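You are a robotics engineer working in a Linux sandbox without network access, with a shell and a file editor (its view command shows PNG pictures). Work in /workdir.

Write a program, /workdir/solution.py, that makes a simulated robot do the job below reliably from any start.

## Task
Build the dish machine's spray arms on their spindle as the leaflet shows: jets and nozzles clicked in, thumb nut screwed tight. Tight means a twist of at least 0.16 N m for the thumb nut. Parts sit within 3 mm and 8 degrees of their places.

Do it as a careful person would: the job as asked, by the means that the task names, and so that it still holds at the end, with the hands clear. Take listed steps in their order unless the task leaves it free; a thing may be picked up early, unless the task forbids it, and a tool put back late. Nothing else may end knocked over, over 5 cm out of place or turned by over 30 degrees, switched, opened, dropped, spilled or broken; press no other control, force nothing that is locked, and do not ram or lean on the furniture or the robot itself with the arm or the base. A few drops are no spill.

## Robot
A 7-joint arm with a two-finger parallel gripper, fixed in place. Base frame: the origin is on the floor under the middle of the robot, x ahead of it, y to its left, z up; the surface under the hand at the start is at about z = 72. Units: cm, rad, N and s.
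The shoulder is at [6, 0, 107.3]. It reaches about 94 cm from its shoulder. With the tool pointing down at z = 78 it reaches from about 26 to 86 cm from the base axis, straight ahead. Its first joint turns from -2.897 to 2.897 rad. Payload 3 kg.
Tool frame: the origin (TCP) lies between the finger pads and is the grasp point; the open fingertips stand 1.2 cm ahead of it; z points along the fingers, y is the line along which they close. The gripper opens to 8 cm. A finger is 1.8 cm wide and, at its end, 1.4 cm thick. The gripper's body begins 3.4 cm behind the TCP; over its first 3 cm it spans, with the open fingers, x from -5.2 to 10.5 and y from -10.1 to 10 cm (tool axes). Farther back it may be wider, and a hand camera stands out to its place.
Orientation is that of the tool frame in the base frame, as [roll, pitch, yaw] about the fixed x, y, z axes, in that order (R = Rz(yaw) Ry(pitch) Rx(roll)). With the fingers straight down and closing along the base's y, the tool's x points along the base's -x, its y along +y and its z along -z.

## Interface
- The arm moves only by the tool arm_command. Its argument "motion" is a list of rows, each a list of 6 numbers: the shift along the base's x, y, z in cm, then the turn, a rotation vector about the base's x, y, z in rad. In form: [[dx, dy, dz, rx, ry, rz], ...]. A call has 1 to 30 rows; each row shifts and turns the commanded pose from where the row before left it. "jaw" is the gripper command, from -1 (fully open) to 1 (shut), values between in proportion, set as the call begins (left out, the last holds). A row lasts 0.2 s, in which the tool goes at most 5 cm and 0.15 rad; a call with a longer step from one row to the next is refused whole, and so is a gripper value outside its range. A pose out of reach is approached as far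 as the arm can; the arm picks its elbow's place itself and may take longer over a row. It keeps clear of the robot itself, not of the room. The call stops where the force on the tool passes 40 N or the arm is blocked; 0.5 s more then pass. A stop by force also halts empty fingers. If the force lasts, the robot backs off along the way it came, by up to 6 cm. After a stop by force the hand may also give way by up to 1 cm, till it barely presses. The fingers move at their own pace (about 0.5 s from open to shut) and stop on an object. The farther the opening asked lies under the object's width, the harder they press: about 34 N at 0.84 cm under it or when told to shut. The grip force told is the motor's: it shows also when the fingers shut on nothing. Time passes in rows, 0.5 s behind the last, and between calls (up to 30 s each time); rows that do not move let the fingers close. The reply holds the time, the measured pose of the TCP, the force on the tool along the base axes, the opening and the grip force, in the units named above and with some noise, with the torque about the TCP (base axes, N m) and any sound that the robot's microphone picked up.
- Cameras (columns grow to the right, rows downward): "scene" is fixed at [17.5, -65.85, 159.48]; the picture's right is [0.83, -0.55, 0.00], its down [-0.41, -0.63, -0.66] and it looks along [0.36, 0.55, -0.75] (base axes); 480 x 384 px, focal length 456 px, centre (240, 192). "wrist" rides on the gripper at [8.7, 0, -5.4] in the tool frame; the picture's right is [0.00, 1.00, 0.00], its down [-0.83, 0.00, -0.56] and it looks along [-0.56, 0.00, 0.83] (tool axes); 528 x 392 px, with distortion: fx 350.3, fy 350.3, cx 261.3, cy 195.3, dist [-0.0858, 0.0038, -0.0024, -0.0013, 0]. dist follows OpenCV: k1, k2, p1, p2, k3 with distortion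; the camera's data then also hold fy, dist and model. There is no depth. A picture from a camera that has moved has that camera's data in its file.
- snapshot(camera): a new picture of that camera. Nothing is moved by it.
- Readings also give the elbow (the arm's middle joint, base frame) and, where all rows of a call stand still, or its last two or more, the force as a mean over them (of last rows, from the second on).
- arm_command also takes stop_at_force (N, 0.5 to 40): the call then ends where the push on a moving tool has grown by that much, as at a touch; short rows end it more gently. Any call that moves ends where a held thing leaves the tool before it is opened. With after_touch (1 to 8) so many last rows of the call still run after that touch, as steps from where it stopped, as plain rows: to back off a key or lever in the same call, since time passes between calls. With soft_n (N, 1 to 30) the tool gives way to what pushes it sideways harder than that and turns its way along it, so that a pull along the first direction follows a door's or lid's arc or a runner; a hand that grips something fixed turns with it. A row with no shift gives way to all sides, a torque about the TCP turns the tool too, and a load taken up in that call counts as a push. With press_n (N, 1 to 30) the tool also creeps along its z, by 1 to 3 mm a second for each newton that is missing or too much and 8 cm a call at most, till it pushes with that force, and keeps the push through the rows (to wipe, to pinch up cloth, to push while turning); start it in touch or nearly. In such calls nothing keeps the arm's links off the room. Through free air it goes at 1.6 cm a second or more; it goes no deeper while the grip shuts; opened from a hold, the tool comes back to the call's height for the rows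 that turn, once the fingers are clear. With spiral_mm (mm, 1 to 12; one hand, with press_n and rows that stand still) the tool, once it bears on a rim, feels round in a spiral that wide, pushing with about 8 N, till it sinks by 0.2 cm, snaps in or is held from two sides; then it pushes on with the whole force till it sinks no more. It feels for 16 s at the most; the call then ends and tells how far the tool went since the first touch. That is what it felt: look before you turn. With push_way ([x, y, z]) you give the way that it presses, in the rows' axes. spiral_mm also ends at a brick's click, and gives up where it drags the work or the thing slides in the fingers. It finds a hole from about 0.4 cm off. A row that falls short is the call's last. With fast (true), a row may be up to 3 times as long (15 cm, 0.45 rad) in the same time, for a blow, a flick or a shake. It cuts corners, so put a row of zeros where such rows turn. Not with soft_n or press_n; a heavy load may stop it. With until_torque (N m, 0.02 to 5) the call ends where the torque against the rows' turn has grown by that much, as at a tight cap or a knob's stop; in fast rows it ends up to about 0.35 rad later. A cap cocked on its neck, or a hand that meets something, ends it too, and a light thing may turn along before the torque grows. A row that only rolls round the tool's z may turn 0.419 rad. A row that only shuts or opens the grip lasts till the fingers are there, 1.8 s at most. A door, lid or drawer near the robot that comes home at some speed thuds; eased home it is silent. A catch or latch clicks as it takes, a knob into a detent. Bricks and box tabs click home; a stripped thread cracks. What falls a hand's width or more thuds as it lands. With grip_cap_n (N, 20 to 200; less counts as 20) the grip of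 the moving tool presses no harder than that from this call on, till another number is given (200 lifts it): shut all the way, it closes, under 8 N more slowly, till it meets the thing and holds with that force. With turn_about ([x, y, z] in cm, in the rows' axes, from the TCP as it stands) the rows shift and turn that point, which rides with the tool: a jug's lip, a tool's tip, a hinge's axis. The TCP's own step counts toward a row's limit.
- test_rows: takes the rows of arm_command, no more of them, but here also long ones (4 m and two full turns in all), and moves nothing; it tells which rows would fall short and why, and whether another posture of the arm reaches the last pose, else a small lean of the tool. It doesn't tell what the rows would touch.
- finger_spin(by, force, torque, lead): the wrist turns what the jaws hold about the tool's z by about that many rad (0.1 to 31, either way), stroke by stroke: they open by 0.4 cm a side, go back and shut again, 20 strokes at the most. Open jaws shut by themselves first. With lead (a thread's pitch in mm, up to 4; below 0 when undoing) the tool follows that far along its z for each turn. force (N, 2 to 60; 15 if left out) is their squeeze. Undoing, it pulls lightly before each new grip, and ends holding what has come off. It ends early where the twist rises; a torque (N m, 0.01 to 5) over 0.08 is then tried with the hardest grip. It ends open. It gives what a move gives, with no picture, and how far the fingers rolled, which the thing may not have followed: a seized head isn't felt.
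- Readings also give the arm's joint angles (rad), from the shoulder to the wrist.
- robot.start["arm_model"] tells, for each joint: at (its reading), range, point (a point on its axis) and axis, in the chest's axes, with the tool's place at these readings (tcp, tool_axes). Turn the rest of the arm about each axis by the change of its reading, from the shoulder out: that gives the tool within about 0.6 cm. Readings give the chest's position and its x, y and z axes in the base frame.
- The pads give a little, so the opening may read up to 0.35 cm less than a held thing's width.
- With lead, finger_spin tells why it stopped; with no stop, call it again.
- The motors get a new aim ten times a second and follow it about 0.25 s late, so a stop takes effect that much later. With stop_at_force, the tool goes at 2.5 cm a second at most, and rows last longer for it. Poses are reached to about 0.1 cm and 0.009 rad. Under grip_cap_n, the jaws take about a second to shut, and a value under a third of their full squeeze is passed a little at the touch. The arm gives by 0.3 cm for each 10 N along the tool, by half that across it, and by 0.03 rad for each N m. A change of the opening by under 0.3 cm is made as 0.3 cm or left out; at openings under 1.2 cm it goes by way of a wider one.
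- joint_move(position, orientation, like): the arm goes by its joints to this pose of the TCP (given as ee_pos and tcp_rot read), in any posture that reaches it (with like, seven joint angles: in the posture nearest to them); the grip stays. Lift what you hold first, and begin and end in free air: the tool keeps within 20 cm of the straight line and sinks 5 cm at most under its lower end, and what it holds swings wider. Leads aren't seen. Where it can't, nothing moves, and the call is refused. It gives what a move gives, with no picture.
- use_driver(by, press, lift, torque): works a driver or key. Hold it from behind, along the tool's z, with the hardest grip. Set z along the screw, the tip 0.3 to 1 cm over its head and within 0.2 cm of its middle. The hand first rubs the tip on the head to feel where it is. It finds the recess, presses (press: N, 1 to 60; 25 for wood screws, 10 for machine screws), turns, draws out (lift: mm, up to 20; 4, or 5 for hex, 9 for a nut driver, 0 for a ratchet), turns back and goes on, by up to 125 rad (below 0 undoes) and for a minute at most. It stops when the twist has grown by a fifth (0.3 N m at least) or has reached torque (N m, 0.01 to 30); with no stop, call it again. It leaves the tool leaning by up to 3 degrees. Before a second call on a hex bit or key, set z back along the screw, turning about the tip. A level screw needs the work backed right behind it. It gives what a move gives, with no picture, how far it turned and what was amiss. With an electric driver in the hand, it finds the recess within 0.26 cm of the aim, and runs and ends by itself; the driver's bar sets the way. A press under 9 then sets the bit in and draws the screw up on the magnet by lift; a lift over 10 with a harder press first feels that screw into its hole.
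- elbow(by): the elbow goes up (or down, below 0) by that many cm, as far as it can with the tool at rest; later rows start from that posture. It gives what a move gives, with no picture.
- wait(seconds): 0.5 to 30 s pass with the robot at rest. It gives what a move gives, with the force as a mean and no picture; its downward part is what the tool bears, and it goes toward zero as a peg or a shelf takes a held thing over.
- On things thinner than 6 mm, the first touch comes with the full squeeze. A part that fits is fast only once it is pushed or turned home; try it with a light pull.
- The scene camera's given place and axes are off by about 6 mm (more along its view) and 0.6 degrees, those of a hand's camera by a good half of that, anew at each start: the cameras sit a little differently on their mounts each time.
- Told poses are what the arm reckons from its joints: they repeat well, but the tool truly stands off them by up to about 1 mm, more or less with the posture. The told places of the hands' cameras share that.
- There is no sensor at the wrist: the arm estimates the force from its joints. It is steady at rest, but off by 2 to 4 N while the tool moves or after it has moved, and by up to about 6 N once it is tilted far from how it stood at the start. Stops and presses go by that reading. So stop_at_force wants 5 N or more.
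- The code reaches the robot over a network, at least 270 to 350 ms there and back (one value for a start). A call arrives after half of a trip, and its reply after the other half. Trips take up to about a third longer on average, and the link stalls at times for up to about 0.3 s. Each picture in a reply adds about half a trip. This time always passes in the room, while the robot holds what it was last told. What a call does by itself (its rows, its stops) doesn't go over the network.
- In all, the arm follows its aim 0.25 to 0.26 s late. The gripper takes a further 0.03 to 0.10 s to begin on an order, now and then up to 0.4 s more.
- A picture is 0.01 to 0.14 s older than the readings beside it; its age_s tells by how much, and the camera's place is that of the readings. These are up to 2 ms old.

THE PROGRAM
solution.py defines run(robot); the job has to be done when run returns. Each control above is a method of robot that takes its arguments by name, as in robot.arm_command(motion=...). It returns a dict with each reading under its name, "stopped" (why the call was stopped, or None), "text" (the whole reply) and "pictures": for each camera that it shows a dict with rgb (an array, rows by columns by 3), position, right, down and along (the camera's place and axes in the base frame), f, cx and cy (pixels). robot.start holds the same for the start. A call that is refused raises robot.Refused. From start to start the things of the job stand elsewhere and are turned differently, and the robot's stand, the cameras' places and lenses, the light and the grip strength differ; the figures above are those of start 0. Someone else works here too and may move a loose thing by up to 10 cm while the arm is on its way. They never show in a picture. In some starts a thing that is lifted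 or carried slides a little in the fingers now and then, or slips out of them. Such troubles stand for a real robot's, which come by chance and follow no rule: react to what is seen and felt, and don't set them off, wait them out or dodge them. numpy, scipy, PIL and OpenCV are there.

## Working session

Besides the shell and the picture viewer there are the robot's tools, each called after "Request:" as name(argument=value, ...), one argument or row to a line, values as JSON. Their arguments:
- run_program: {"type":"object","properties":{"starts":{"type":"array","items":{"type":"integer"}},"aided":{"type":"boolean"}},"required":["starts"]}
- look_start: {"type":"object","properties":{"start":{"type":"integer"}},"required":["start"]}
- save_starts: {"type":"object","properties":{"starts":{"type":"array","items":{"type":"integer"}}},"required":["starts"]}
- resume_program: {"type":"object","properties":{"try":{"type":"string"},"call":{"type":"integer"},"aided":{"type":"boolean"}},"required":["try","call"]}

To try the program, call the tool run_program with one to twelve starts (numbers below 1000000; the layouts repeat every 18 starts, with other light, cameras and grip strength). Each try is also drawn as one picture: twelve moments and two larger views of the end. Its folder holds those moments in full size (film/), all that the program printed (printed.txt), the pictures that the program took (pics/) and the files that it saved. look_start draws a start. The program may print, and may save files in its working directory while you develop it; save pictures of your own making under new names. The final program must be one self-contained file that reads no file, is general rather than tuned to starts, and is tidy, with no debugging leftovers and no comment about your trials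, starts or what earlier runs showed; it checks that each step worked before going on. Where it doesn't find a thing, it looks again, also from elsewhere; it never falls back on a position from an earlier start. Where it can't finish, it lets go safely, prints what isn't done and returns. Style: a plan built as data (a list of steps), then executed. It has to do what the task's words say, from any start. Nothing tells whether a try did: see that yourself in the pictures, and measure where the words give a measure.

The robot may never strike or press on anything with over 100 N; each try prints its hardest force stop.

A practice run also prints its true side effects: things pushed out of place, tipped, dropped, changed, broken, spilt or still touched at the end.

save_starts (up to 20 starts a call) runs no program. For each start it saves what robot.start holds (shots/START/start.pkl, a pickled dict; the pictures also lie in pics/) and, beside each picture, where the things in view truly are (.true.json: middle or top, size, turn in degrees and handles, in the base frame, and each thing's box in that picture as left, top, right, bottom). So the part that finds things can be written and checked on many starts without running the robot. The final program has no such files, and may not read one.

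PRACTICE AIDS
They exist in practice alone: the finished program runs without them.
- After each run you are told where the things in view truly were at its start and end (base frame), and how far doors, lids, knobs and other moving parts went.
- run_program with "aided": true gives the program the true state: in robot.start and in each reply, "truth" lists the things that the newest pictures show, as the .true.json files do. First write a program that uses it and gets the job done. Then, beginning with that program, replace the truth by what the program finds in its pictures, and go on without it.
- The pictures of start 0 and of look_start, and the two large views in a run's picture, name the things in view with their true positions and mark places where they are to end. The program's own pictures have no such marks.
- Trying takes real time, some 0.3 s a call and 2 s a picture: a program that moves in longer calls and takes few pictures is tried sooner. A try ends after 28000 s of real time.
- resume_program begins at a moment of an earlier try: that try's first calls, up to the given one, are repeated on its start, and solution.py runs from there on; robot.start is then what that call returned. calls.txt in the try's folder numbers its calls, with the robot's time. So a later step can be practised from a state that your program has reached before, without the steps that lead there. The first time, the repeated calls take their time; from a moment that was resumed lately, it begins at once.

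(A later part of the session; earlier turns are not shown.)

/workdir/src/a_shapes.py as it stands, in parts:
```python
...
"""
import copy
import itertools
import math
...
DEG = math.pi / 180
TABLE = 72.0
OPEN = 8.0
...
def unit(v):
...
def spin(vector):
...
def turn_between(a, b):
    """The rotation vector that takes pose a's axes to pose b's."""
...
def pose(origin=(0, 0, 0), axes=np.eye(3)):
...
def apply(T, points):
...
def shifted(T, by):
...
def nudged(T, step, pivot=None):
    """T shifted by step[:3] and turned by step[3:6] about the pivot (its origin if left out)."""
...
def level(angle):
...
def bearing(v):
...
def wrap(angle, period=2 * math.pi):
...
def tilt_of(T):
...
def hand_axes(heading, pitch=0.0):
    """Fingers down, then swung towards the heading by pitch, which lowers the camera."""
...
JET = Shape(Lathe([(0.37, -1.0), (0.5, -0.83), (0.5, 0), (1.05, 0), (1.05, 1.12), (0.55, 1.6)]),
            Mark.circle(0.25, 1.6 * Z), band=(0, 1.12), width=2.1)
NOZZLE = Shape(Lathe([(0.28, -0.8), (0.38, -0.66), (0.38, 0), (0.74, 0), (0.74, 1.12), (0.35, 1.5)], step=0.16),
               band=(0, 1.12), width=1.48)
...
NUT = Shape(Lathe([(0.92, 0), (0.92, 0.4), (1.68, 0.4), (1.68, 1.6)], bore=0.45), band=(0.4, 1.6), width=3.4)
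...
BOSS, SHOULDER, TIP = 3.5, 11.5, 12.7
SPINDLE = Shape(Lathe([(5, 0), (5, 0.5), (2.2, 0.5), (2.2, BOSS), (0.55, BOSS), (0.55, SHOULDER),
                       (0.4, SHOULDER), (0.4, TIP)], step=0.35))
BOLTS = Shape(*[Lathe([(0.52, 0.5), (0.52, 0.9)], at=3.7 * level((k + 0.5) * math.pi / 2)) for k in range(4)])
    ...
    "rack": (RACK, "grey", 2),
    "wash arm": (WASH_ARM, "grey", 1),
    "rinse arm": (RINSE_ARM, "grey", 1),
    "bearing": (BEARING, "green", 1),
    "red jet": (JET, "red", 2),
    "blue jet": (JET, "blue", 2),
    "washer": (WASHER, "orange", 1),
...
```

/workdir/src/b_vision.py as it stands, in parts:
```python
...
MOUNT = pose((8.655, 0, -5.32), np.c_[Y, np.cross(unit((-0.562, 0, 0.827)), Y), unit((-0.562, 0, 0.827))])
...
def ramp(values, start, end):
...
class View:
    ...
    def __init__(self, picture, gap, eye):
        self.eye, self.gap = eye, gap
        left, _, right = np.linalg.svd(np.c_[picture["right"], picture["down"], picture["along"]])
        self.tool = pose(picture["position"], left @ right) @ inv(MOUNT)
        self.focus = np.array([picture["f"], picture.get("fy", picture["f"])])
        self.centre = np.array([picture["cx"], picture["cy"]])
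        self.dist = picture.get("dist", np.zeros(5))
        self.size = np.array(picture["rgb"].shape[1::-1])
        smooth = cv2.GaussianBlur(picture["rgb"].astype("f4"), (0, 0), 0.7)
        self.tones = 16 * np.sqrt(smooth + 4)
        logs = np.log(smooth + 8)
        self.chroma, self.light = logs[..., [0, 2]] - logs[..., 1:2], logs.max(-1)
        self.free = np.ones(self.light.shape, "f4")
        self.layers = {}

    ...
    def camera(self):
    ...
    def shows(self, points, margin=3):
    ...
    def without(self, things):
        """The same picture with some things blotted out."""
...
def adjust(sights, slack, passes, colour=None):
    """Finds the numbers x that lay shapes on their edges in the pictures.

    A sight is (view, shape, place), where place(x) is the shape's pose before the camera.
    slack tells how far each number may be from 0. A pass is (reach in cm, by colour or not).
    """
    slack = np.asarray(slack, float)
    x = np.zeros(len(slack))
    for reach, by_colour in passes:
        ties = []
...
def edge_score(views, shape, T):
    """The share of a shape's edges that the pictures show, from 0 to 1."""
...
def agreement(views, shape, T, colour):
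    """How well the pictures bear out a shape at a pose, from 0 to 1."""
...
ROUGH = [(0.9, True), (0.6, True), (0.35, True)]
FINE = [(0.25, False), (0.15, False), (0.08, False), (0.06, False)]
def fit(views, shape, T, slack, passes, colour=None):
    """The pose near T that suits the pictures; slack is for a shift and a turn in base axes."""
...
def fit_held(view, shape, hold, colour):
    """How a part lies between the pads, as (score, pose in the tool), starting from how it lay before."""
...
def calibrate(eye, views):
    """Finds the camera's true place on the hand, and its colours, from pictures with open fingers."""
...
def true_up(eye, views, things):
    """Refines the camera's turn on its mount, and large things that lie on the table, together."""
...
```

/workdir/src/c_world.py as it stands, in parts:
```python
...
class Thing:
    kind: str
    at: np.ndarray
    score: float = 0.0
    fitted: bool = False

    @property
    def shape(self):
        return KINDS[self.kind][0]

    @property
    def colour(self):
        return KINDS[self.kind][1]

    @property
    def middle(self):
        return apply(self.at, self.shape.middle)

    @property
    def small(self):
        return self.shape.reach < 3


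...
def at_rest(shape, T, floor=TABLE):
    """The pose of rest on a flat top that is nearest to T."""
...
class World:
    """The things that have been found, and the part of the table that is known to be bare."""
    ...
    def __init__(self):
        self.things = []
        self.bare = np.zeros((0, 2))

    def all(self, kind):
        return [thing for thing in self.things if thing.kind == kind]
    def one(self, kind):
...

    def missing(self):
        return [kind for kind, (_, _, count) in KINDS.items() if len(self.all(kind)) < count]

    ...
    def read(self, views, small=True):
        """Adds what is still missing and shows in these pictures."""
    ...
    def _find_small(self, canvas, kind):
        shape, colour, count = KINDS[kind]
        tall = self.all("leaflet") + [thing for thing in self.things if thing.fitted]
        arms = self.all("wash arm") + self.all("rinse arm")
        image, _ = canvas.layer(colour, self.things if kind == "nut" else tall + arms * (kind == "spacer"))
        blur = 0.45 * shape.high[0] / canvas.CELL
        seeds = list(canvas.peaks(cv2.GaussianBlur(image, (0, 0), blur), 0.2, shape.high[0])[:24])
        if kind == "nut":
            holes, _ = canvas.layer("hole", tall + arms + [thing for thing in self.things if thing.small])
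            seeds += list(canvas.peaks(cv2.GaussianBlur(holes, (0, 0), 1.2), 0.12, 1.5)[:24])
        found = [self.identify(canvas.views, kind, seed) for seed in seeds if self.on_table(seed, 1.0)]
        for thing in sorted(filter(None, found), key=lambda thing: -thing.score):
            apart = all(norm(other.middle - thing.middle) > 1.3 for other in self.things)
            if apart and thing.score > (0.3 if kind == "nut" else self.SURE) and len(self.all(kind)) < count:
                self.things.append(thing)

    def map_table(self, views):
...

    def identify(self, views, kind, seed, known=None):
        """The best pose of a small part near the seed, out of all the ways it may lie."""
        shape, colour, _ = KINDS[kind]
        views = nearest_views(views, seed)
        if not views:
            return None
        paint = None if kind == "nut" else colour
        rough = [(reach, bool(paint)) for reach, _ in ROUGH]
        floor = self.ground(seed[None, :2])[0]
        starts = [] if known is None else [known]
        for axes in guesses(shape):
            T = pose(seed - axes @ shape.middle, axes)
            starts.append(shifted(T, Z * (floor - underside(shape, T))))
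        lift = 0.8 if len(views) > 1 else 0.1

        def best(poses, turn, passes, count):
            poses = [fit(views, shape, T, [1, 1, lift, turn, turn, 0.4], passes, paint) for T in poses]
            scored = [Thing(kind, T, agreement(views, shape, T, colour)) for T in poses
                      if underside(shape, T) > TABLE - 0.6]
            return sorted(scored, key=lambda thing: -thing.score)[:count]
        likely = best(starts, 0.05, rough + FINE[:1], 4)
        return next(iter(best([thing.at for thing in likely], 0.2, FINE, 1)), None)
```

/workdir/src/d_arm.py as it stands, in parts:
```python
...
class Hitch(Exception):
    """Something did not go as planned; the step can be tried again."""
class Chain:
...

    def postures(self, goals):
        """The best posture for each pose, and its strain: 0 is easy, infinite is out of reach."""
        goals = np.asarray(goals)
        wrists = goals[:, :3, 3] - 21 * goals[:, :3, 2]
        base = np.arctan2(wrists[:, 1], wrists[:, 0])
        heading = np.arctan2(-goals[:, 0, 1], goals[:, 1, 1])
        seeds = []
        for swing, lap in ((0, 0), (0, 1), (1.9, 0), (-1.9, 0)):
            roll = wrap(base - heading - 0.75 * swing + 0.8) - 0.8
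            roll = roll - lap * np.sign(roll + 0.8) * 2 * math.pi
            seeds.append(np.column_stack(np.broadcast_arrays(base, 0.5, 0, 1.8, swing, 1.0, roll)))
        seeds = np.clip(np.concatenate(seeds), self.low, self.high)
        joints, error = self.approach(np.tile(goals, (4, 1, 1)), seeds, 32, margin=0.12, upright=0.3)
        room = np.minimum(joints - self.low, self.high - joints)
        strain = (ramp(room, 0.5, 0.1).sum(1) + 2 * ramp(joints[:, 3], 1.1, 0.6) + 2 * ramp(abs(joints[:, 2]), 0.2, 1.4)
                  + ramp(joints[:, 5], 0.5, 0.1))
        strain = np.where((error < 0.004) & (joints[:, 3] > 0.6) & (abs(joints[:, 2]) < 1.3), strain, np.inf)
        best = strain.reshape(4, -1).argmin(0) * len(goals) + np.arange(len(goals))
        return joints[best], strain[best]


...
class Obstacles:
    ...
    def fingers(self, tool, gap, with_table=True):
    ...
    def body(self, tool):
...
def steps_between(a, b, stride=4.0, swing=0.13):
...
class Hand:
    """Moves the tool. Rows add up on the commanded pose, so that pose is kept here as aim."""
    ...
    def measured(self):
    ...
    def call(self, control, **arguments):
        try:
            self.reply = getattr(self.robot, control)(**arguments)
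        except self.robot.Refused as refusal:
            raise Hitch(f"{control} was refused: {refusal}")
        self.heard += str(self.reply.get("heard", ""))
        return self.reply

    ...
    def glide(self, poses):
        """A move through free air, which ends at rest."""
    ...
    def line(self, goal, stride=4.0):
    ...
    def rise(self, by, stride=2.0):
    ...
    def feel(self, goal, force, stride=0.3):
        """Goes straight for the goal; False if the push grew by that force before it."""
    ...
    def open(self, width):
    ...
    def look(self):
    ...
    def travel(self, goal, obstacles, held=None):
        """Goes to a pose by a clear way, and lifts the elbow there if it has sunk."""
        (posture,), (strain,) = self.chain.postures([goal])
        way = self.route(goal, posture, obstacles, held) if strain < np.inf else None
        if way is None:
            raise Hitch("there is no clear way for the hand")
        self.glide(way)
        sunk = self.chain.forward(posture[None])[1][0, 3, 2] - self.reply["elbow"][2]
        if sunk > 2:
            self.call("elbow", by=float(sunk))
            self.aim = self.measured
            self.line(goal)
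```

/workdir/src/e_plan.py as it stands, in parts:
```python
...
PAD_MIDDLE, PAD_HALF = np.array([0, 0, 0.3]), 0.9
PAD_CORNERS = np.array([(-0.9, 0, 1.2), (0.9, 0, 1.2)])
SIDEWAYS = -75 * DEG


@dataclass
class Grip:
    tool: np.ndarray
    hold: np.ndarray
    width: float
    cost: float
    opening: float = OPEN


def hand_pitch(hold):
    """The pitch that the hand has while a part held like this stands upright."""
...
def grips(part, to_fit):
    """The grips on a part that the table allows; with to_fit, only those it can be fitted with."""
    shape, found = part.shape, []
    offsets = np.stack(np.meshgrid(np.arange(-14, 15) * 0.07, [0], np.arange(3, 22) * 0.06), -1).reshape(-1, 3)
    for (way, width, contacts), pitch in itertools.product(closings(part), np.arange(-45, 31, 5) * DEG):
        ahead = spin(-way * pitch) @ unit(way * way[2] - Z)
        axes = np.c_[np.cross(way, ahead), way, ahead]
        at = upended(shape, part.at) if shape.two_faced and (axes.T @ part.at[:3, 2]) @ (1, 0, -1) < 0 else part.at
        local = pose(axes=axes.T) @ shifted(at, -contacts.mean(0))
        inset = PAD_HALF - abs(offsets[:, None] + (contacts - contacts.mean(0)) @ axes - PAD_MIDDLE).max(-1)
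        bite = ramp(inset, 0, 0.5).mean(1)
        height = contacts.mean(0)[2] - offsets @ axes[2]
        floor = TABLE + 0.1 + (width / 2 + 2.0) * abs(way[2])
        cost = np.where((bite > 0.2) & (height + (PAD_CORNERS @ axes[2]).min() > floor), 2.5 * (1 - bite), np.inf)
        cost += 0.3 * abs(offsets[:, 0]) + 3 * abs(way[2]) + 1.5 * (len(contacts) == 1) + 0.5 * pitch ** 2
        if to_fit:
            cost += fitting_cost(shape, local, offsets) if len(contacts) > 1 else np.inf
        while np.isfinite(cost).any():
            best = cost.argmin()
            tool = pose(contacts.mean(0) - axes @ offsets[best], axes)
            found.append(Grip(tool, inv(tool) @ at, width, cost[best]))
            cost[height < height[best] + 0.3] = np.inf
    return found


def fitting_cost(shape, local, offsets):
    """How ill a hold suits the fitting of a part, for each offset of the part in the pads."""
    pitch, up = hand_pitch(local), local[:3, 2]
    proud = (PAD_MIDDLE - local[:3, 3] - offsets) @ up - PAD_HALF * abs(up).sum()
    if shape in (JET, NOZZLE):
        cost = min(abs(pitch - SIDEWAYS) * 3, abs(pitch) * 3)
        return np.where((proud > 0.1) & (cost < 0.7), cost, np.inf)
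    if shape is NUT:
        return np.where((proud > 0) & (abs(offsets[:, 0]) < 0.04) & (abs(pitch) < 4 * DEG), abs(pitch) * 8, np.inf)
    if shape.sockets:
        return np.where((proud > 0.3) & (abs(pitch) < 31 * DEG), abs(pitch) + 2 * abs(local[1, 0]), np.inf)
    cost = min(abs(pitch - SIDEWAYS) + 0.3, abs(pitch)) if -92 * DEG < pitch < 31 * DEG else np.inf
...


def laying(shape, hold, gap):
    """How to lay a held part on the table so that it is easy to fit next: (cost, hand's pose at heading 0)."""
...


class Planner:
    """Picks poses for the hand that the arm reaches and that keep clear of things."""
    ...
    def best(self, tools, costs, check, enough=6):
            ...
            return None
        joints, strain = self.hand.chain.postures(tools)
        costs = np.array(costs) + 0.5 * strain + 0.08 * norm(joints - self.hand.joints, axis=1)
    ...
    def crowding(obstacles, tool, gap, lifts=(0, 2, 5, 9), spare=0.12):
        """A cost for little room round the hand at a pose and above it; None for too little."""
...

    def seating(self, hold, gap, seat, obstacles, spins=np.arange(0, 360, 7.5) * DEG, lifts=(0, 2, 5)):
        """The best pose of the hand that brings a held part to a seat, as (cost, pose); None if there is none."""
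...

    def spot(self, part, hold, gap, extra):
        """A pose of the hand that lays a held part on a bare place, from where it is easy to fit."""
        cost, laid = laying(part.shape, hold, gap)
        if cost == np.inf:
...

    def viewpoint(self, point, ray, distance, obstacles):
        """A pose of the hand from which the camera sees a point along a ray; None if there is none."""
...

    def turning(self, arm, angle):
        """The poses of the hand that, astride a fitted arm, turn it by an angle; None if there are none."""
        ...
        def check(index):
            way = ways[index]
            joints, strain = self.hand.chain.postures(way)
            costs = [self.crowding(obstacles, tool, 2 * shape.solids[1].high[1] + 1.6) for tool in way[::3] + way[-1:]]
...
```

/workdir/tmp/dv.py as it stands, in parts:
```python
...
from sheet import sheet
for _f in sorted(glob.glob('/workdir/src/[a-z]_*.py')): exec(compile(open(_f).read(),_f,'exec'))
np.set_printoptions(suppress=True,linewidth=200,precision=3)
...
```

```bash
cd /workdir && cat > tmp/ed.py <<'EOF'
def sub(path, old, new, count=1):
    s=open(path).read()
    assert old in s, (path, old)
    open(path,'w').write(s.replace(old,new,count))
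def cut(path, start, end, new):
    s=open(path).read(); i=s.index(start); j=s.index(end,i) if end else len(s)
    open(path,'w').write(s[:i]+new+s[j:])
A,B,C,D,E,F=['/workdir/src/'+n for n in ('a_shapes.py','b_vision.py','c_world.py','d_arm.py','e_plan.py','f_job.py')]
EOF
python - <<'EOF'
exec(open('tmp/ed.py').read())
sub(C,'''    fitted: bool = False
''','''    fitted: bool = False
    host: "Thing" = None
''')
sub(C,'''        self.bare = np.zeros((0, 2))
''','''        self.bare = np.zeros((0, 2))
        self.last_seen = None
''')
sub(C,'''    def missing(self):''','''    def loose(self, kind):
        return [thing for thing in self.all(kind) if not thing.fitted]

    def fitted(self):
        return [thing for thing in self.things if thing.fitted]

    def lose(self, thing, near):
        self.things.remove(thing)
        self.last_seen = np.r_[near[:2], TABLE]

    def place(self, thing, at):
        """Notes a thing's new pose, and that of the parts fitted to it."""
        change = at @ inv(thing.at)
        for rider in [other for other in self.things if other.host is thing] + [thing]:
            rider.at = change @ rider.at

    def missing(self):''')
sub(C,'''self.all("leaflet") + [thing for thing in self.things if thing.fitted]''','''self.all("leaflet") + self.fitted()''')
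sub(C,'''    def identify(self''','''    def recognise(self, thing, views):
        """Sets a loose thing's pose by new pictures; False if they don't show it where it was."""
        views = [view.without(self.fitted()) for view in views]
        if thing.small:
            found = self.identify(views, thing.kind, thing.middle, thing.at)
        else:
            at = fit(views, thing.shape, thing.at, [1, 1, 0.1, 0.01, 0.01, 0.1], ROUGH[1:] + FINE, thing.colour)
            found = Thing(thing.kind, at, edge_score(views, thing.shape, at))
        if found is None or found.score < self.SURE or norm(found.middle - thing.middle) > 2.5:
            return False
        thing.at, thing.score = found.at, found.score
        return True

    def follow_arms(self, views, held=()):
        """Finds how the fitted arms, which spin freely, are turned now."""
        centre = self.one("spindle").at[:3, 3]
        for arm in (thing for thing in reversed(self.fitted()) if thing.shape.sockets):
            above = [thing for thing in self.fitted() if thing.at[2, 3] > arm.at[2, 3] + 0.1]
            clear = [view.without(above + list(held)) for view in views]

            def refined(at):
                at = fit(clear, arm.shape, at, [0.1, 0.1, 0.08, 0.004, 0.004, 0.1], [(0.5, False)] + FINE)
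                return edge_score(clear, arm.shape, at), at
            heading = bearing(arm.at[:3, 0])
            turned = [pose((*centre[:2], arm.rest), spin(Z * (heading + turn * DEG))) for turn in range(-90, 90, 2)]
            best = refined(turned[45])
            if best[0] < 0.5:
                seen = [view.without(list(held)) for view in views]
                turned.sort(key=lambda at: -edge_score(seen, arm.shape, at))
                best = max([(best[0] + 0.08, best[1])] + [refined(at) for at in turned[:4]], key=lambda found: found[0])
            arm.score = best[0]
            if best[0] > 0.35:
                self.place(arm, best[1])

    def identify(self''')
sub(C,'''    host: "Thing" = None
''','''    host: "Thing" = None
    rest: float = TABLE
''')
sub(C,'''for arm in (thing for thing in reversed(self.fitted()) if thing.shape.sockets):''','''for arm in sorted((thing for thing in self.fitted() if thing.shape.sockets), key=lambda thing: -thing.rest):''')

# arm
sub(D,'''    def postures(self, goals):
        """The best posture for each pose, and its strain: 0 is easy, infinite is out of reach."""''','''    def postures(self, goals, present):
        """The best posture for each pose, and its strain: 0 is easy, infinite is out of reach."""''')
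sub(D,'''        seeds = []
''','''        seeds = [np.tile(present, (len(goals), 1))]
''')
sub(D,'np.tile(goals, (4, 1, 1))','np.tile(goals, (5, 1, 1))')
sub(D,'''        best = strain.reshape(4, -1).argmin(0) * len(goals) + np.arange(len(goals))''','''        best = (strain + 0.15 * norm(joints - present, axis=1)).reshape(5, -1).argmin(0) * len(goals) + np.arange(len(goals))''')
sub(D,'self.chain.postures([goal])','self.chain.postures([goal], self.joints)')
sub(D,'''        self.heard += str(self.reply.get("heard", ""))''','''        self.heard += "".join(line for line in self.reply["text"].splitlines() if line.startswith("heard"))''')
sub(E,'self.hand.chain.postures(tools)','self.hand.chain.postures(tools, self.hand.joints)')
sub(E,'self.hand.chain.postures(way)','self.hand.chain.postures(way, self.hand.joints)')
sub(E,'''class Grip:
    tool''','''class Grip:
    part: Thing
    tool''')
sub(E,'Grip(tool, inv(tool) @ at','Grip(part, tool, inv(tool) @ at')
cut(E,'    def viewpoint','    def turning','''    def viewpoint(self, point, distance, earlier=()):
        """A pose of the hand from which the camera sees a point, from another side than the earlier pictures."""
        obstacles, tools, costs, rays = self.obstacles(), [], [], []
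        used = [unit(point - view.camera[:3, 3]) for view in earlier]
        for heading, pitch in itertools.product(np.arange(0, 360, 30) * DEG, np.arange(-30, 31, 10) * DEG):
            axes = hand_axes(heading + bearing(point), pitch)
            ray = axes @ MOUNT[:3, :3] @ unit((0, -0.12, 1))
            rays.append(ray)
            tools.append(pose(point - ray * distance - axes @ MOUNT[:3, 3], axes))
            costs.append(2 * abs(math.acos(-ray[2]) - 0.5) + 0.25 * norm(turn_between(self.hand.aim, tools[-1]))
                         + 3 * sum(ramp(norm(ray - other), 0.7, 0) for other in used))

        def check(index):
            if obstacles.hand(tools[index], OPEN) < 1.5:
                return None
            sight = point - np.outer(np.arange(3, distance), rays[index])
            return 3 * ramp(obstacles.tree.query(sight)[0].min(), 1.5, 0.5)
        found = self.best(tools, costs, check, 4)
        return found and tools[found[1]]

''')
cut(E,'def fitting_cost','def laying','''def fitting_cost(shape, local, offsets=np.zeros((1, 3)), lenient=0.0):
    """How ill a hold suits the fitting of a part, for each offset of the part in the pads."""
    pitch, up = hand_pitch(local), local[:3, 2]
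    proud = (PAD_MIDDLE - local[:3, 3] - offsets) @ up - PAD_HALF * abs(up).sum() + lenient
    off = max(0, abs(pitch) - lenient / 2)
    if shape in (JET, NOZZLE):
        cost = 3 * min(abs(pitch - SIDEWAYS) - lenient / 2, off)
        return np.where((proud > 0.1) & (cost < 0.7), cost, np.inf)
    if shape is NUT:
        centred = abs(local[0, 3] + offsets[:, 0]) < 0.04 + lenient
        return np.where((proud > 0) & centred & (off < 4 * DEG), 8 * off, np.inf)
    if shape.sockets:
        return np.where((proud > 0.3 - 4 * lenient) & (off < 31 * DEG), off + 2 * abs(local[1, 0]), np.inf)
    cost = min(abs(pitch - SIDEWAYS) + 0.3, off) if -92 * DEG - lenient < pitch < 31 * DEG + lenient else np.inf
    return np.where(proud > -0.2 - lenient, cost, np.inf)


def aligned(tool, hold, seat):
    """The tool's pose changed just enough to stand a held part on a seat."""
    part = tool @ hold
    hinge = np.cross(part[:3, 2], seat[:3, 2])
    turn = unit(hinge) * math.atan2(norm(hinge), part[:3, 2] @ seat[:3, 2])
    return nudged(tool, np.r_[seat[:3, 3] - part[:3, 3], turn], part[:3, 3])


''')
cut(E,'    def seating','    def spot','''    def seating(self, held, seat, spins=ROUND, sink=0.0, extra=(), without=()):
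        """The best pose of the hand that brings a held part to a seat, as (cost, pose); None if there is none.

        The seat may give way by sink under the push.
        """
        obstacles = self.obstacles(held.part, *without, extra=extra)
        below = self.obstacles(held.part, *without, *self.world.fitted())
        tools = [seat @ pose(axes=spin(Z * turn)) @ inv(held.hold) for turn in spins]

        def check(index):
            if below.body(shifted(tools[index], -sink * Z)) < 0.15:
                return None
            return self.crowding(obstacles, tools[index], held.width + 0.8, (0, 2, 5), -0.5)
        found = self.best(tools, np.zeros(len(tools)), check, 48)
        return found and (found[0], tools[found[1]])

''')
sub(E,'SIDEWAYS = -75 * DEG\n','SIDEWAYS = -75 * DEG\nROUND = np.arange(0, 360, 7.5) * DEG\n')
EOF
cat > src/f_job.py <<'EOF'


# --------------------------------------------------------------------- job

# Places of the hand for looking over the table: (distance, bearing from the middle of the work).
SWEEPS = [[(48, -27), (48, 0), (48, 27), (68, 24), (68, 0), (68, -24)],
          [(66, -48), (44, -54), (36, -18), (36, 18), (44, 54), (66, 48), (76, 14), (76, -14)]]
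HOSTS = {"red jet": "wash arm", "blue jet": "wash arm", "nozzle": "rinse arm"}
TIPPING = 0.08
LEAD_MM, TIGHT_NM = 1.25, 0.24


class Job:
    """The steps of the work. Each checks its result and raises Hitch if it has to be tried again."""

    def __init__(self, robot):
        self.hand, self.world = Hand(robot), World()
        self.planner = Planner(self.hand, self.world)
        scene = robot.start["pictures"]["scene"]
        eye, along = np.array(scene["position"]), np.array(scene["along"])
        self.ahead = bearing(eye + along * (TABLE - eye[2]) / along[2])
        self.held = None
        self.top = TABLE + BOSS
        self.ghosts = []
        self.searches = 0

    @property
    def axis(self):
        return self.world.one("spindle").at[:3, 3]

    def on_spindle(self, height, heading=0.0):
        return pose((*self.axis[:2], height), spin(Z * heading))

    def move(self, goal):
        if self.held:
            self.hand.travel(goal, self.planner.obstacles(self.held.part), (self.held.part.shape, self.held.hold))
        else:
            self.hand.travel(goal, self.planner.obstacles() if self.world.all("leaflet") else None)

    # Looking

    def views_from(self, tools):
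        """Pictures from those of the poses that the hand can get to."""
        views = []
        for tool in tools:
            with contextlib.suppress(Hitch):
                self.move(tool)
                views.append(self.hand.look())
        return views

    def views_of(self, points, distance):
        self.hand.open(OPEN)
        views = []
        for point in points:
            tool = self.planner.viewpoint(point, distance, views)
            views += self.views_from([] if tool is None else [tool])
        return views

    def sweep(self, places):
        """Pictures from high over the table; each search has them from a little elsewhere."""
        self.hand.open(OPEN)
        aside = 9 * math.sin(2.4 * self.searches)
        headings = [self.ahead + (degrees + aside) * DEG for _, degrees in places]
        return self.views_from([pose(reach * level(heading) + Z * (TABLE + 32), hand_axes(heading, -15 * DEG))
                                for (reach, _), heading in zip(places, headings)])

    def survey(self):
        """Finds the camera's true place on the hand, the table and all things on it."""
        world, eye = self.world, self.hand.eye
        if not len(world.bare):
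            views = self.sweep(SWEEPS[0])
            if not views:
                raise Hitch("the hand does not get over the table")
            calibrate(eye, views)
            for view in views:
                view.layers.clear()
            world.map_table(views)
            world.read(views, small=False)
            true_up(eye, views, [thing for thing in world.things if thing.kind != "leaflet"])
            world.read(views)
        self.search()

    def search(self):
        """Looks for what is missing: where it was last seen, round there, then all over the table."""
        world, last = self.world, self.world.last_seen
        rounds = [] if last is None else [[last, last], [last + 15 * level(k * math.pi / 2) for k in range(4)]]
        for points in rounds:
            if world.missing():
                self._read(self.views_of(points, 33))
        for places in SWEEPS:
            if world.missing():
                self.searches += 1
                self._read(self.sweep(places))
        if world.missing():
            raise Hitch("not found: " + ", ".join(world.missing()))

    def _read(self, views):
        if views:
            self.world.map_table(views)
            if self.world.fitted():
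                self.world.follow_arms(views)
            self.world.read(views)

    def study(self, part):
        """Looks at a loose part closely from several sides."""
        views = self.views_of([part.middle] * 3, 20 if part.small else 28)
        self.recognise(part, views)
        part.studied = True

    def recognise(self, part, views):
        if not self.world.recognise(part, views):
            self.world.lose(part, part.middle)
            raise Hitch(f"the {part.kind} is not where it was")

    def measure_spindle(self):
        """Finds the spindle's axis exactly, and from its bolts the heading that the wash arm is to have."""
        spindle = self.world.one("spindle")
        views = self.views_of([self.axis + 5 * Z] * 2, 24)
        views = [view.without([thing for thing in self.world.things if thing.small]) for view in views]
        spindle.at = fit(views, SPINDLE, spindle.at, [0.5, 0.5, 0.02, 1e-3, 1e-3, 1e-3], FINE)
        if edge_score(views, SPINDLE, spindle.at) < 0.4:
            raise Hitch("the spindle does not show clearly")
        upright = bearing(self.world.one("leaflet").at[:3, 1])
        self.heading = max(upright + np.arange(-44, 45) * DEG,
                           key=lambda heading: edge_score(views, BOLTS, self.on_spindle(TABLE, heading)))

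    # Taking and laying down

    def choose(self, kind):
        if kind in self.world.missing():
            self.search()
        return min(self.world.loose(kind), key=lambda part: norm(part.middle - self.hand.aim[:3, 3]))

    def plan_grip(self, part, to_fit, near=None):
        grip = to_fit and self.planner.grip(part, True, near=near)
        return grip or self.planner.grip(part, False, near=near)

    def take(self, part, to_fit=True):
        """Picks a part up: so that it can be fitted if that is asked and possible, else just to move it."""
        hand = self.hand
        grip = self.plan_grip(part, to_fit)
        if grip is None or (part.shape is NUT and not part.studied):
            self.study(part)
            grip = self.plan_grip(part, to_fit)
        views = []
        for lift in (10, 3.5, 3.5, 3.5):
            if grip is None:
                raise Hitch(f"there is no way to grip the {part.kind}")
            hand.open(max(grip.opening, hand.opening) if lift > 5 else grip.opening)
            self.move(shifted(grip.tool, Z * lift))
            views.append(hand.look())
            if self.world.fitted():
                self.world.follow_arms(views[-1:])
            self.recognise(part, views)
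            before, grip = grip.tool, self.plan_grip(part, to_fit, grip.tool)
            if grip and lift < 5 and norm(turn_between(before, grip.tool)) < 0.3:
                break
        else:
            raise Hitch(f"no grip on the {part.kind} holds good on a closer look")
        hand.open(grip.opening)
        hand.line(shifted(grip.tool, Z * 3))
        if not hand.feel(grip.tool, 8) and hand.measured[2, 3] > grip.tool[2, 3] + 0.25:
            raise Hitch(f"the fingers met something on their way to the {part.kind}")
        hand.open(0)
        if not -0.5 < hand.gap - grip.width < 0.25:
            hand.open(grip.opening)
            raise Hitch(f"the fingers did not close on the {part.kind} as they should")
        self.held = grip
        hand.rise(5, 1.0)
        self.look_at_hold()

    def check_hold(self):
        if self.hand.gap < self.held.width - 0.6:
            part, self.held = self.held.part, None
            self.world.lose(part, self.hand.measured[:3, 3])
            raise Hitch(f"the {part.kind} has slipped out of the fingers")

    def look_at_hold(self):
        """Measures how the part lies in the fingers now; gives the picture and the part as it shows there."""
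        view = self.hand.look()
        self.check_hold()
        held = self.held
        held.part.score, held.hold = fit_held(view, held.part.shape, held.hold, held.part.colour)
        return view, Thing(held.part.kind, view.tool @ held.hold)

    def let_go(self, play=1.2):
        self.hand.open(self.held.width + play)
        self.held = None

    def lay(self):
        """Lays the held part on a bare place of the table, from where it is easy to fit."""
        hand, held = self.hand, self.held
        part = held.part
        tool = self.planner.spot(held, self.ghosts)
        if tool is None:
            raise Hitch(f"there is no place to lay the {part.kind}")
        self.move(shifted(tool, Z * 4))
        self.look_at_hold()
        cost, laid = laying(part.shape, held.hold, held.width)
        if cost < np.inf:
            tool = pose((*tool[:2, 3], 0), spin(Z * bearing(np.cross(tool[:3, 1], Z)))) @ laid
        hand.line(shifted(tool, Z * 2))
        hand.feel(tool, 6, 0.2)
        part.at, part.studied = at_rest(part.shape, hand.measured @ held.hold), False
        self.let_go()
        hand.rise(6)

    def fetch(self, kind):
        """Gets a part of a kind into the hand so that it can be fitted, by way of the table if need be."""
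        for _ in range(4):
            if self.held is None:
                self.take(self.choose(kind))
            held = self.held
            across = abs(held.hold[1, 2]) < 0.3
            if held.part.kind == kind and across and fitting_cost(held.part.shape, held.hold, lenient=0.2)[0] < np.inf:
                return held
            self.lay()
        raise Hitch(f"the {kind} does not come to lie so that it can be fitted")

    def make_room(self):
        """Picks the headings at which the arms are filled, and moves the parts away that they would cover."""
        world = self.world
        if not self.ghosts:
            self.ghosts = self.planner.working_arms()
        for kind in ("red jet", "blue jet", "spacer", "rinse arm", "nozzle", "washer", "nut"):
            ghosts = self.ghosts[:2 if kind in ("nozzle", "washer", "nut") else 1]
            while True:
                if self.held:
                    self.lay()
                self.search()
                covered = [part for part in world.loose(kind) if norm((part.middle - self.axis)[:2]) < 32
                           and self.planner.grip(part, True, ghosts) is None]
                if not covered:
                    break
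                self.take(covered[0], to_fit=False)

    # Fitting

    def thread(self, kind):
        """Slips a ring or an arm over the spindle and lets it down onto the stack."""
        hand, world = self.hand, self.world
        held = self.fetch(kind)
        part, spins, heading = held.part, ROUND, 0.0
        if part.shape.sockets:
            ghost = next(ghost for ghost in self.ghosts if ghost.kind == kind)
            spins, heading = (0, math.pi), bearing(ghost.at[:3, 0])
        found = self.planner.seating(held, self.on_spindle(TABLE + TIP - 0.5, heading), spins)
        if found is None:
            self.lay()
            raise Hitch(f"the {kind} can't be brought over the spindle as it is held")
        tool = self.over_tip(found[1])
        obstacles = self.planner.obstacles(part)
        depth = TABLE + TIP - self.top
        depth = next((down - 0.1 for down in np.arange(1.0, depth, 0.1)
                      if obstacles.body(shifted(tool, -down * Z)) < 0.3
                      or obstacles.fingers(shifted(tool, -down * Z), held.width + 1) < 0.05), depth)
        if not hand.feel(shifted(tool, -depth * Z), 7, 0.25) and hand.measured[2, 3] > tool[2, 3] - depth + 0.35:
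            hand.line(shifted(tool, 1.5 * Z))
            raise Hitch(f"the {kind} caught on the spindle")
        self.check_hold()
        heading = bearing((hand.measured @ held.hold)[:3, 0])
        self.let_go()
        part.at, part.rest, part.fitted = self.on_spindle(self.top, heading), self.top, True
        hand.line(shifted(tool, 3 * Z))
        hand.open(OPEN)
        view = hand.look()
        world.follow_arms([view])
        at = fit([view], part.shape, part.at, [0.1, 0.1, 0.5, 0.03, 0.03, 0.05], FINE)
        part.score = agreement([view], part.shape, at, part.colour)
        self.top += part.shape.high[2]

    def over_tip(self, tool):
        """Brings the held part just over the spindle's tip; gives the pose at which it meets the tip."""
        hand, held, spindle = self.hand, self.held, self.world.one("spindle")
        tool = aligned(tool, held.hold, self.on_spindle(TABLE + TIP))
        self.move(shifted(tool, Z * 2.2))
        view, shown = self.look_at_hold()
        tool = aligned(tool, held.hold, self.on_spindle(TABLE + TIP))
        hand.line(shifted(tool, Z * 0.7), 1.0)
        return tool

    def plug(self, kind, reach):
        """Clicks a jet or a nozzle into the socket at this reach along its arm."""
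        hand, world = self.hand, self.world
        arm, sink = world.one(HOSTS[kind]), TIPPING * abs(reach)
        held = self.fetch(kind)
        part = held.part

        def seat():
            return arm.at @ pose((reach, 0, arm.shape.seat))

        def sight():
            view, shown = self.look_at_hold()
            world.follow_arms([view], [shown])
        tool = None
        for back, up in ((1.5, 7.0), (2.5, 2.8)):
            found = self.planner.seating(held, seat(), sink=sink)
            if found is None:
                self.lay()
                raise Hitch(f"the socket for the {kind} is out of reach")
            tool = found[1]
            self.move(shifted(tool, Z * up - back * unit(tool[:3, 2] * (1, 1, 0))))
            sight()
        tool = aligned(tool, held.hold, seat())
        stem = -part.shape.low[2]
        hand.line(shifted(tool, Z * (stem + 1.0)), 1.5)
        hand.line(shifted(tool, Z * (stem + 0.3)), 0.5)
        hand.heard = ""
        for force in (6, 14, 22, 30, 36):
            hand.feel(shifted(tool, -Z * (sink + 1.0)), force, 0.12)
            if "snap" in hand.heard:
                break
        self.check_hold()
        self.let_go()
        hand.aim = hand.measured
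        hand.line(shifted(tool, Z * 2.8), 0.7)
        hand.line(shifted(tool, Z * 3.2 - 2.5 * unit(tool[:3, 2] * (1, 1, 0))))
        part.at, part.host, part.fitted = seat(), arm, True
        view = hand.look()
        world.follow_arms([view])
        part.score = agreement([view], part.shape, part.at, part.colour)

    def screw(self):
        """Starts the nut on the thread and turns it tight."""
        hand = self.hand
        held = self.fetch("nut")
        found = self.planner.seating(held, self.on_spindle(TABLE + TIP - 0.5))
        if found is None:
            raise Hitch("the nut can't be brought over the spindle")
        tool = self.over_tip(found[1])
        hand.feel(shifted(tool, -0.6 * Z), 5, 0.08)
        for _ in range(4):
            reply = hand.call("finger_spin", by=31, force=15, torque=TIGHT_NM, lead=LEAD_MM)
            hand.look()
            if reply["stopped"]:
                break
        hand.aim, part = hand.measured, held.part
        self.let_go(2.0)
        part.at, part.fitted = self.on_spindle(self.top), True
        hand.rise(4)
        hand.open(OPEN)
        self.world.follow_arms([hand.look()])

    def turn(self, arm, angle):
        hand = self.hand
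        way = self.planner.turning(arm, angle)
        if way is None:
            raise Hitch(f"there is no room to turn the {arm.kind}")
        width = 2 * arm.shape.solids[1].high[1]
        hand.open(width + 1.6)
        self.move(shifted(way[0], 5 * Z))
        if not hand.feel(way[0], 8):
            raise Hitch(f"the fingers met something on their way to the {arm.kind}")
        hand.open(0)
        hand.glide(way[1:])
        hand.open(width + 1.6)
        self.world.place(arm, nudged(arm.at, np.r_[0, 0, 0, Z * angle], self.axis))
        hand.rise(8)

    def cross_arms(self):
        """Turns the arms to the headings that the leaflet shows."""
        for _ in range(6):
            self.world.follow_arms(self.views_of([self.axis + 8 * Z], 30))
            arms = [self.world.one("rinse arm"), self.world.one("wash arm")]
            turns = [wrap(self.heading + offset - bearing(arm.at[:3, 0]), math.pi)
                     for arm, offset in zip(arms, (math.pi / 2, 0))]
            todo = [(arm, turn) for arm, turn in zip(arms, turns) if abs(turn) > 2.5 * DEG]
            if not todo:
                return
            self.turn(*todo[-1])
        raise Hitch("the arms do not stay crossed")

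    def recover(self):
        """Gets the hand clear after a hitch."""
        hand = self.hand
        hand.aim = hand.measured
        with contextlib.suppress(Hitch):
            if self.held:
                self.check_hold()
        with contextlib.suppress(Hitch):
            hand.rise(4)


PLAN = [
    ("find the parts", Job.survey),
    ("measure the spindle", Job.measure_spindle),
    ("clear the space round the spindle", Job.make_room),
    ("bearing on the spindle", Job.thread, "bearing"),
    ("wash arm on the spindle", Job.thread, "wash arm"),
    ("first blue jet in an inner socket", Job.plug, "blue jet", 6.5),
    ("second blue jet in an inner socket", Job.plug, "blue jet", -6.5),
    ("first red jet in an outer socket", Job.plug, "red jet", -12.5),
    ("second red jet in an outer socket", Job.plug, "red jet", 12.5),
    ("spacer on the spindle", Job.thread, "spacer"),
    ("rinse arm on the spindle", Job.thread, "rinse arm"),
    ("first nozzle in the rinse arm", Job.plug, "nozzle", 5.5),
    ("second nozzle in the rinse arm", Job.plug, "nozzle", -5.5),
    ("third nozzle in the rinse arm", Job.plug, "nozzle", -11.0),
    ("fourth nozzle in the rinse arm", Job.plug, "nozzle", 11.0),
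    ("washer on the spindle", Job.thread, "washer"),
    ("thumb nut screwed tight", Job.screw),
    ("arms crossed", Job.cross_arms),
]
TRIES = 4


def run(robot):
    job = Job(robot)
    for index, (name, action, *arguments) in enumerate(PLAN):
        for _ in range(TRIES):
            try:
                action(job, *arguments)
                break
            except Hitch as hitch:
                print(f"{name}: {hitch}")
                job.recover()
        else:
            print("Not done: " + "; ".join(step[0] for step in PLAN[index:]))
            return
    print("The spray arms are built.")
EOF
python - <<'EOF'
exec(open('tmp/ed.py').read())
sub(A,'import copy\n','import contextlib\nimport copy\n')
sub(C,'''    rest: float = TABLE
''','''    rest: float = TABLE
    studied: bool = False
''')
sub(E,'''    def spot(self, part, hold, gap, extra):
        """A pose of the hand that lays a held part on a bare place, from where it is easy to fit."""
''','''    def working_arms(self):
        """The two arms as they will stand on the spindle, turned so that all their sockets are in reach."""
        axis, wash_arm, options = self.world.one("spindle").at[:3, 3], self.world.one("wash arm"), []
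        for slant in (45, -45, 30, -30, 60, -60):
            heading = bearing(axis) + slant * DEG
            arms = [Thing(kind, pose(axis + Z * height, spin(Z * (heading + turn))), fitted=True)
                    for kind, height, turn in (("wash arm", 4.5, 0), ("rinse arm", 9.1, math.pi / 2))]
            found = [self.seating(Grip(wash_arm, None, USUAL_HOLD, 2.1, 0), arm.at @ pose((reach, 0, arm.shape.seat)),
                                  ROUND[::2], TIPPING * abs(reach), arms[:count + 1])
                     for count, arm in enumerate(arms) for reach in arm.shape.sockets]
            options.append((sum(seating[0] if seating else 10 for seating in found), arms))
        return min(options, key=lambda option: option[0])[1]

    def spot(self, held, extra):
        """A pose of the hand that lays a held part on a bare place, from where it is easy to fit."""
        part, hold, gap = held.part, held.hold, held.width
''')
sub(E,'ROUND = np','USUAL_HOLD = pose((-1.15, 0, 0.8), hand_axes(0, SIDEWAYS).T)\nTIPPING = 0.08\nROUND = np')
sub(F,'TIPPING = 0.08\n','')
EOF
cat > tmp/dev_tail.py <<'EOF'


# ===== dev tail =====
import sys as _sys, pickle as _pk, time as _time, traceback as _tb
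np.set_printoptions(suppress=True, linewidth=220, precision=2)
_NAME={'arm bearing':'bearing','arm spacer':'spacer','thrust washer':'washer','rinse nozzle':'nozzle','thumb nut':'nut','nozzle rack':'rack','jet rack':'rack','spray arm leaflet':'leaflet'}
class _S: depth=0; n=0; truth=None; job=None; out=None
def _log(*a): print('  '*_S.depth+' '.join(str(x) for x in a))
def _tr(thing,at=None):
    c=[t for t in (_S.truth or []) if _NAME.get(t['name'],t['name'])==thing.kind]
    m=thing.middle if at is None else apply(at,thing.shape.middle)
    s=f'{thing.kind}@{m} tilt={tilt_of(thing.at if at is None else at)/DEG:.0f} s={thing.score:.2f}'
    if thing.shape.sockets: s+=f' yaw={bearing((thing.at if at is None else at)[:3,0])/DEG:.1f}'
    if not c: return s
    t=min(c,key=lambda t:norm(m-t['centre']))
    return s+f" | err={m-t['centre']} ttilt={t['tilt']} tyaw={t['yaw']}"
class _Proxy:
    def __init__(s,r): s._r=r; s.start=r.start; s.Refused=r.Refused
    def __getattr__(s,name):
        def f(**k):
            _S.n+=1
            r=getattr(s._r,name)(**k)
            extra=[l[:230] for l in r['text'].split('\n') if not l.startswith(('time','ee_pos','tcp_rot','contact','moment','finger_gap','grasp_f','joint','elbow:','chest','mean force','truth'))]
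            if name=='snapshot':
                _S.truth=r.get('truth')
                if SAVE: _pk.dump(dict(pic=r['pictures']['wrist'],gap=r['finger_gap'],truth=_S.truth),open(f'v{_S.n:03d}.pkl','wb'))
                _log(f'#{_S.n} snapshot')
            else:
                kk={a:(len(b) if a=='motion' else round(b,2)) for a,b in k.items()}
                _log(f"#{_S.n} {name[:6]} {kk} t={r['time']} p={r['ee_pos']} F={r['contact_force']} gap={r['finger_gap']}",(f"M={r['moment']}" if name=='finger_spin' else ''),(r['stopped'] or '')[:200],extra or '')
            return r
        return f
def _wrap(cls,name,after=None):
    f=getattr(cls,name)
    def g(self,*a,**k):
        t=_time.process_time()
        if cls is Job: _log('>',name,*[_tr(x) if isinstance(x,Thing) else x for x in a if not isinstance(x,(np.ndarray,list))]); _S.depth+=1
        try:
            r=f(self,*a,**k)
            if after: _log('=',name,after(self,r,*a),f'({_time.process_time()-t:.1f}s)')
            return r
        except Hitch as h:
            if cls is Job: _log('!! HITCH',name,h)
            raise
        finally:
            if cls is Job: _S.depth-=1
    setattr(cls,name,g); g.__name__=name
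def _hold(h): return f'o={h[:3,3]} pitch={hand_pitch(h)/DEG:.1f} y={h[1,2]:.2f}'
def _tool(T): return 'None' if T is None else f'{T[:3,3]} head={bearing(np.cross(T[:3,1],Z))/DEG:.0f} pitch={math.atan2(-T[2,0],-T[2,2])/DEG:.0f}'
def _last(s,r,*a): return '; '.join(_tr(t) for t in s.world.fitted() if t.kind==(a[0] if a else 'nut'))
_wrap(Job,'survey',lambda s,r:'\n'.join(_tr(t) for t in s.world.things))
_wrap(Job,'measure_spindle',lambda s,r:f'{s.axis} heading {s.heading/DEG:.1f} leaflet {bearing(s.world.one("leaflet").at[:3,1])/DEG:.1f}')
for _n in ('make_room','take','lay','study','turn','cross_arms','recover'): _wrap(Job,_n)
for _n in ('thread','plug','screw'): _wrap(Job,_n,_last)
_wrap(Job,'_read',lambda s,r,*a:s.world.missing())
_wrap(Job,'look_at_hold',lambda s,r:_hold(s.held.hold)+' '+_tr(s.held.part,r[1].at))
_wrap(World,'recognise',lambda s,r,t,v:f'{r} '+_tr(t))
_wrap(World,'follow_arms',lambda s,r,*a:'; '.join(_tr(t) for t in s.fitted() if t.shape.sockets))
_wrap(Job,'plan_grip',lambda s,r,*a:r and f'{_tool(r.tool)} {_hold(r.hold)} c={r.cost:.1f} w={r.width} op={r.opening:.1f}')
_wrap(Planner,'spot',lambda s,r,*a:_tool(r))
_wrap(Planner,'working_arms',lambda s,r:[round(bearing(t.at[:3,0])/DEG) for t in r])
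DEV_HOOK
PLAN=[(n,getattr(Job,f.__name__),*a) for n,f,*a in PLAN]
def _checkpoint(i,f):
    def g(job,*a):
        _S.job=job
        st={k:v for k,v in job.__dict__.items() if k not in('hand','planner')}
        class P(_pk.Pickler):
            def reducer_override(s,o):
                if type(o).__name__ in('Thing','World','Grip','Eye'): return (dict,(),None,None,iter([('__cls',type(o).__name__)]+list(o.__dict__.items())))
                return NotImplemented
        P(open(f'ck{_S.n:03d}.pkl','wb')).dump((i,st,job.hand.eye,job.hand.aim,job.hand.opening))
        _log(f'===== step {i} {PLAN[i][0]} after call {_S.n} cpu={_time.process_time():.0f}')
        return f(job,*a)
    return g
PLAN=[(n,_checkpoint(i,f),*a) for i,(n,f,*a) in enumerate(PLAN)]
def _revive(o,memo):
    if id(o) in memo: return memo[id(o)]
    if isinstance(o,dict) and '__cls' in o:
        x=memo[id(o)]=object.__new__(globals()[o['__cls']]); x.__dict__.update({k:_revive(v,memo) for k,v in o.items() if k!='__cls'}); return x
    if isinstance(o,dict): return {k:_revive(v,memo) for k,v in o.items()}
    if isinstance(o,list): return [_revive(v,memo) for v in o]
    if isinstance(o,tuple): return tuple(_revive(v,memo) for v in o)
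    return o
_run=run
def run(robot):
    global PLAN
    out=_sys.stdout; _sys.stdout=open('log.txt','w',buffering=1); _S.depth=0; _S.n=0
    try:
        if RESUME:
            import base64
            i,st,eye,aim,op=_revive(_pk.loads(base64.b64decode(RESUME)),{})
            def init(self,robot):
                self.__dict__.update(st); self.hand=Hand(robot); self.hand.eye=eye; self.hand.aim=aim; self.hand.opening=op; self.planner=Planner(self.hand,self.world)
            Job.__init__=init; _S.n=RESUME_N
            full=PLAN; PLAN=[(n,(lambda *a:None) if k<i else f,*a) for k,(n,f,*a) in enumerate(full)]
        _run(_Proxy(robot))
    except Exception:
        print('CRASH',_tb.format_exc())
    _sys.stdout.close(); _sys.stdout=out
    L=open('log.txt').read().split('\n')
    print('\n'.join([l[:150] for l in L if any(l.startswith(p[0]+':') for p in PLAN)][:12]+[l[:200] for l in L[-(8 if any(l.startswith('CRASH') for l in L) else 2):]]))
EOF
cat > tmp/build.py <<'EOF'
"""usage: build.py [final] | [dev] [save] [resume runs/X/ckNNN.pkl] [hook file]"""
import sys,glob,base64,re
a=sys.argv[1:]
s=''.join(open(f).read() for f in sorted(glob.glob('/workdir/src/[a-z]_*.py')))
if 'final' not in a:
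    r=a[a.index('resume')+1] if 'resume' in a else None
    s+=f"\nSAVE={'save' in a}\nRESUME={base64.b64encode(open(r,'rb').read()) if r else None!r}\nRESUME_N={int(re.findall(r'ck(\d+)',r)[0]) if r else 0}\n"
    s+=open('/workdir/tmp/dev_tail.py').read().replace('DEV_HOOK',open(a[a.index('hook')+1]).read() if 'hook' in a else '')
compile(s,'solution.py','exec')
open('/workdir/solution.py','w').write(s); print(len(s.split('\n')),'lines')
EOF
python --version; python tmp/build.py save
```

```text
Python 3.13.15
1923 lines
```

Request:
run_program(
  starts=[3],
  aided=true,
)

```text
start 3: the program ran to its end; ended at 1 s after 1 calls; force stops 0; side effects: none; picture: runs/011_start3/film.png
truly, at the start (base frame, cm): arm bearing middle [58.3, 24.9, 72.5], turned 139.0 degrees; wash arm middle [72.2, 2.8, 73.2], turned 88.0 degrees; arm spacer middle [57.7, -23.8, 73.1], turned 74.0 degrees; rinse arm middle [65.5, -43.4, 73.0], turned -90.0 degrees; thrust washer middle [51.5, -42.6, 74.8], turned -56.0 degrees; red jet middle [46.2, 8.8, 73.0], turned -165.0 degrees; blue jet middle [42.8, -21.7, 73.0], turned 88.0 degrees; blue jet middle [70.9, -20.8, 73.0], turned 168.0 degrees; red jet middle [47.1, -13.1, 73.0], turned -71.0 degrees; rinse nozzle middle [63.7, -10.6, 72.7], turned 61.0 degrees; rinse nozzle middle [73.2, -50.0, 72.7], turned 151.0 degrees; rinse nozzle middle [52.7, -24.4, 72.7], turned 61.0 degrees; rinse nozzle middle [51.2, -57.6, 72.7], turned 144.0 degrees; thumb nut middle [65.6, -21.9, 72.8], turned -12.0 degrees; nozzle rack middle [46.9, -40.8, 73.3], turned -56.0 degrees
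truly, at the end (base frame, cm): arm bearing middle [58.3, 24.9, 72.5], turned 139.0 degrees; wash arm middle [72.2, 2.8, 73.2], turned 88.0 degrees; arm spacer middle [57.7, -23.8, 73.1], turned 74.0 degrees; rinse arm middle [65.5, -43.4, 73.0], turned -90.0 degrees; thrust washer middle [51.5, -42.6, 74.8], turned -56.0 degrees; red jet middle [46.2, 8.8, 73.0], turned -165.0 degrees; blue jet middle [42.8, -21.7, 73.0], turned 88.0 degrees; blue jet middle [70.9, -20.8, 73.0], turned 168.0 degrees; red jet middle [47.1, -13.1, 73.0], turned -71.0 degrees; rinse nozzle middle [63.7, -10.6, 72.7], turned 61.0 degrees; rinse nozzle middle [73.2, -50.0, 72.7], turned 151.0 degrees; rinse nozzle middle [52.7, -24.4, 72.7], turned 61.0 degrees; rinse nozzle middle [51.2, -57.6, 72.7], turned 144.0 degrees; thumb nut middle [65.6, -21.9, 72.8], turned -12.0 degrees; nozzle rack middle [46.9, -40.8, 73.3], turned -56.0 degrees
    way = self.route(goal, posture, obstacles, held) if strain < np.inf else None
          ~~~~~~~~~~^^^^^^^^^^^^^^^^^^^^^^^^^^^^^^^^
  File "solution.py", line 1073, in route
    way = steps_between(start, up) + [up] * (up[2, 3] > start[2, 3] + 1) + across
                                     ~~~~~^~~~~~~~~~~~~~~~~~~~~~~~~~~~~~
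TypeError: can't multiply sequence by non-int of type 'numpy.bool'
```

```bash
cd /workdir && python - <<'EOF'
exec(open('tmp/ed.py').read())
sub(D,'''            way = steps_between(start, up) + [up] * (up[2, 3] > start[2, 3] + 1) + across
            way += ([over] + steps_between(over, goal)) * (over[2, 3] > goal[2, 3] + 0.01)
''','''            way = (steps_between(start, up) + [up] if up[2, 3] > start[2, 3] + 0.01 else []) + across
            way += [over] + steps_between(over, goal) if over[2, 3] > goal[2, 3] + 0.01 else []
''')
EOF
python tmp/build.py save; python -m pyflakes --version
```

```text
1923 lines
python3.13: No module named pyflakes
```

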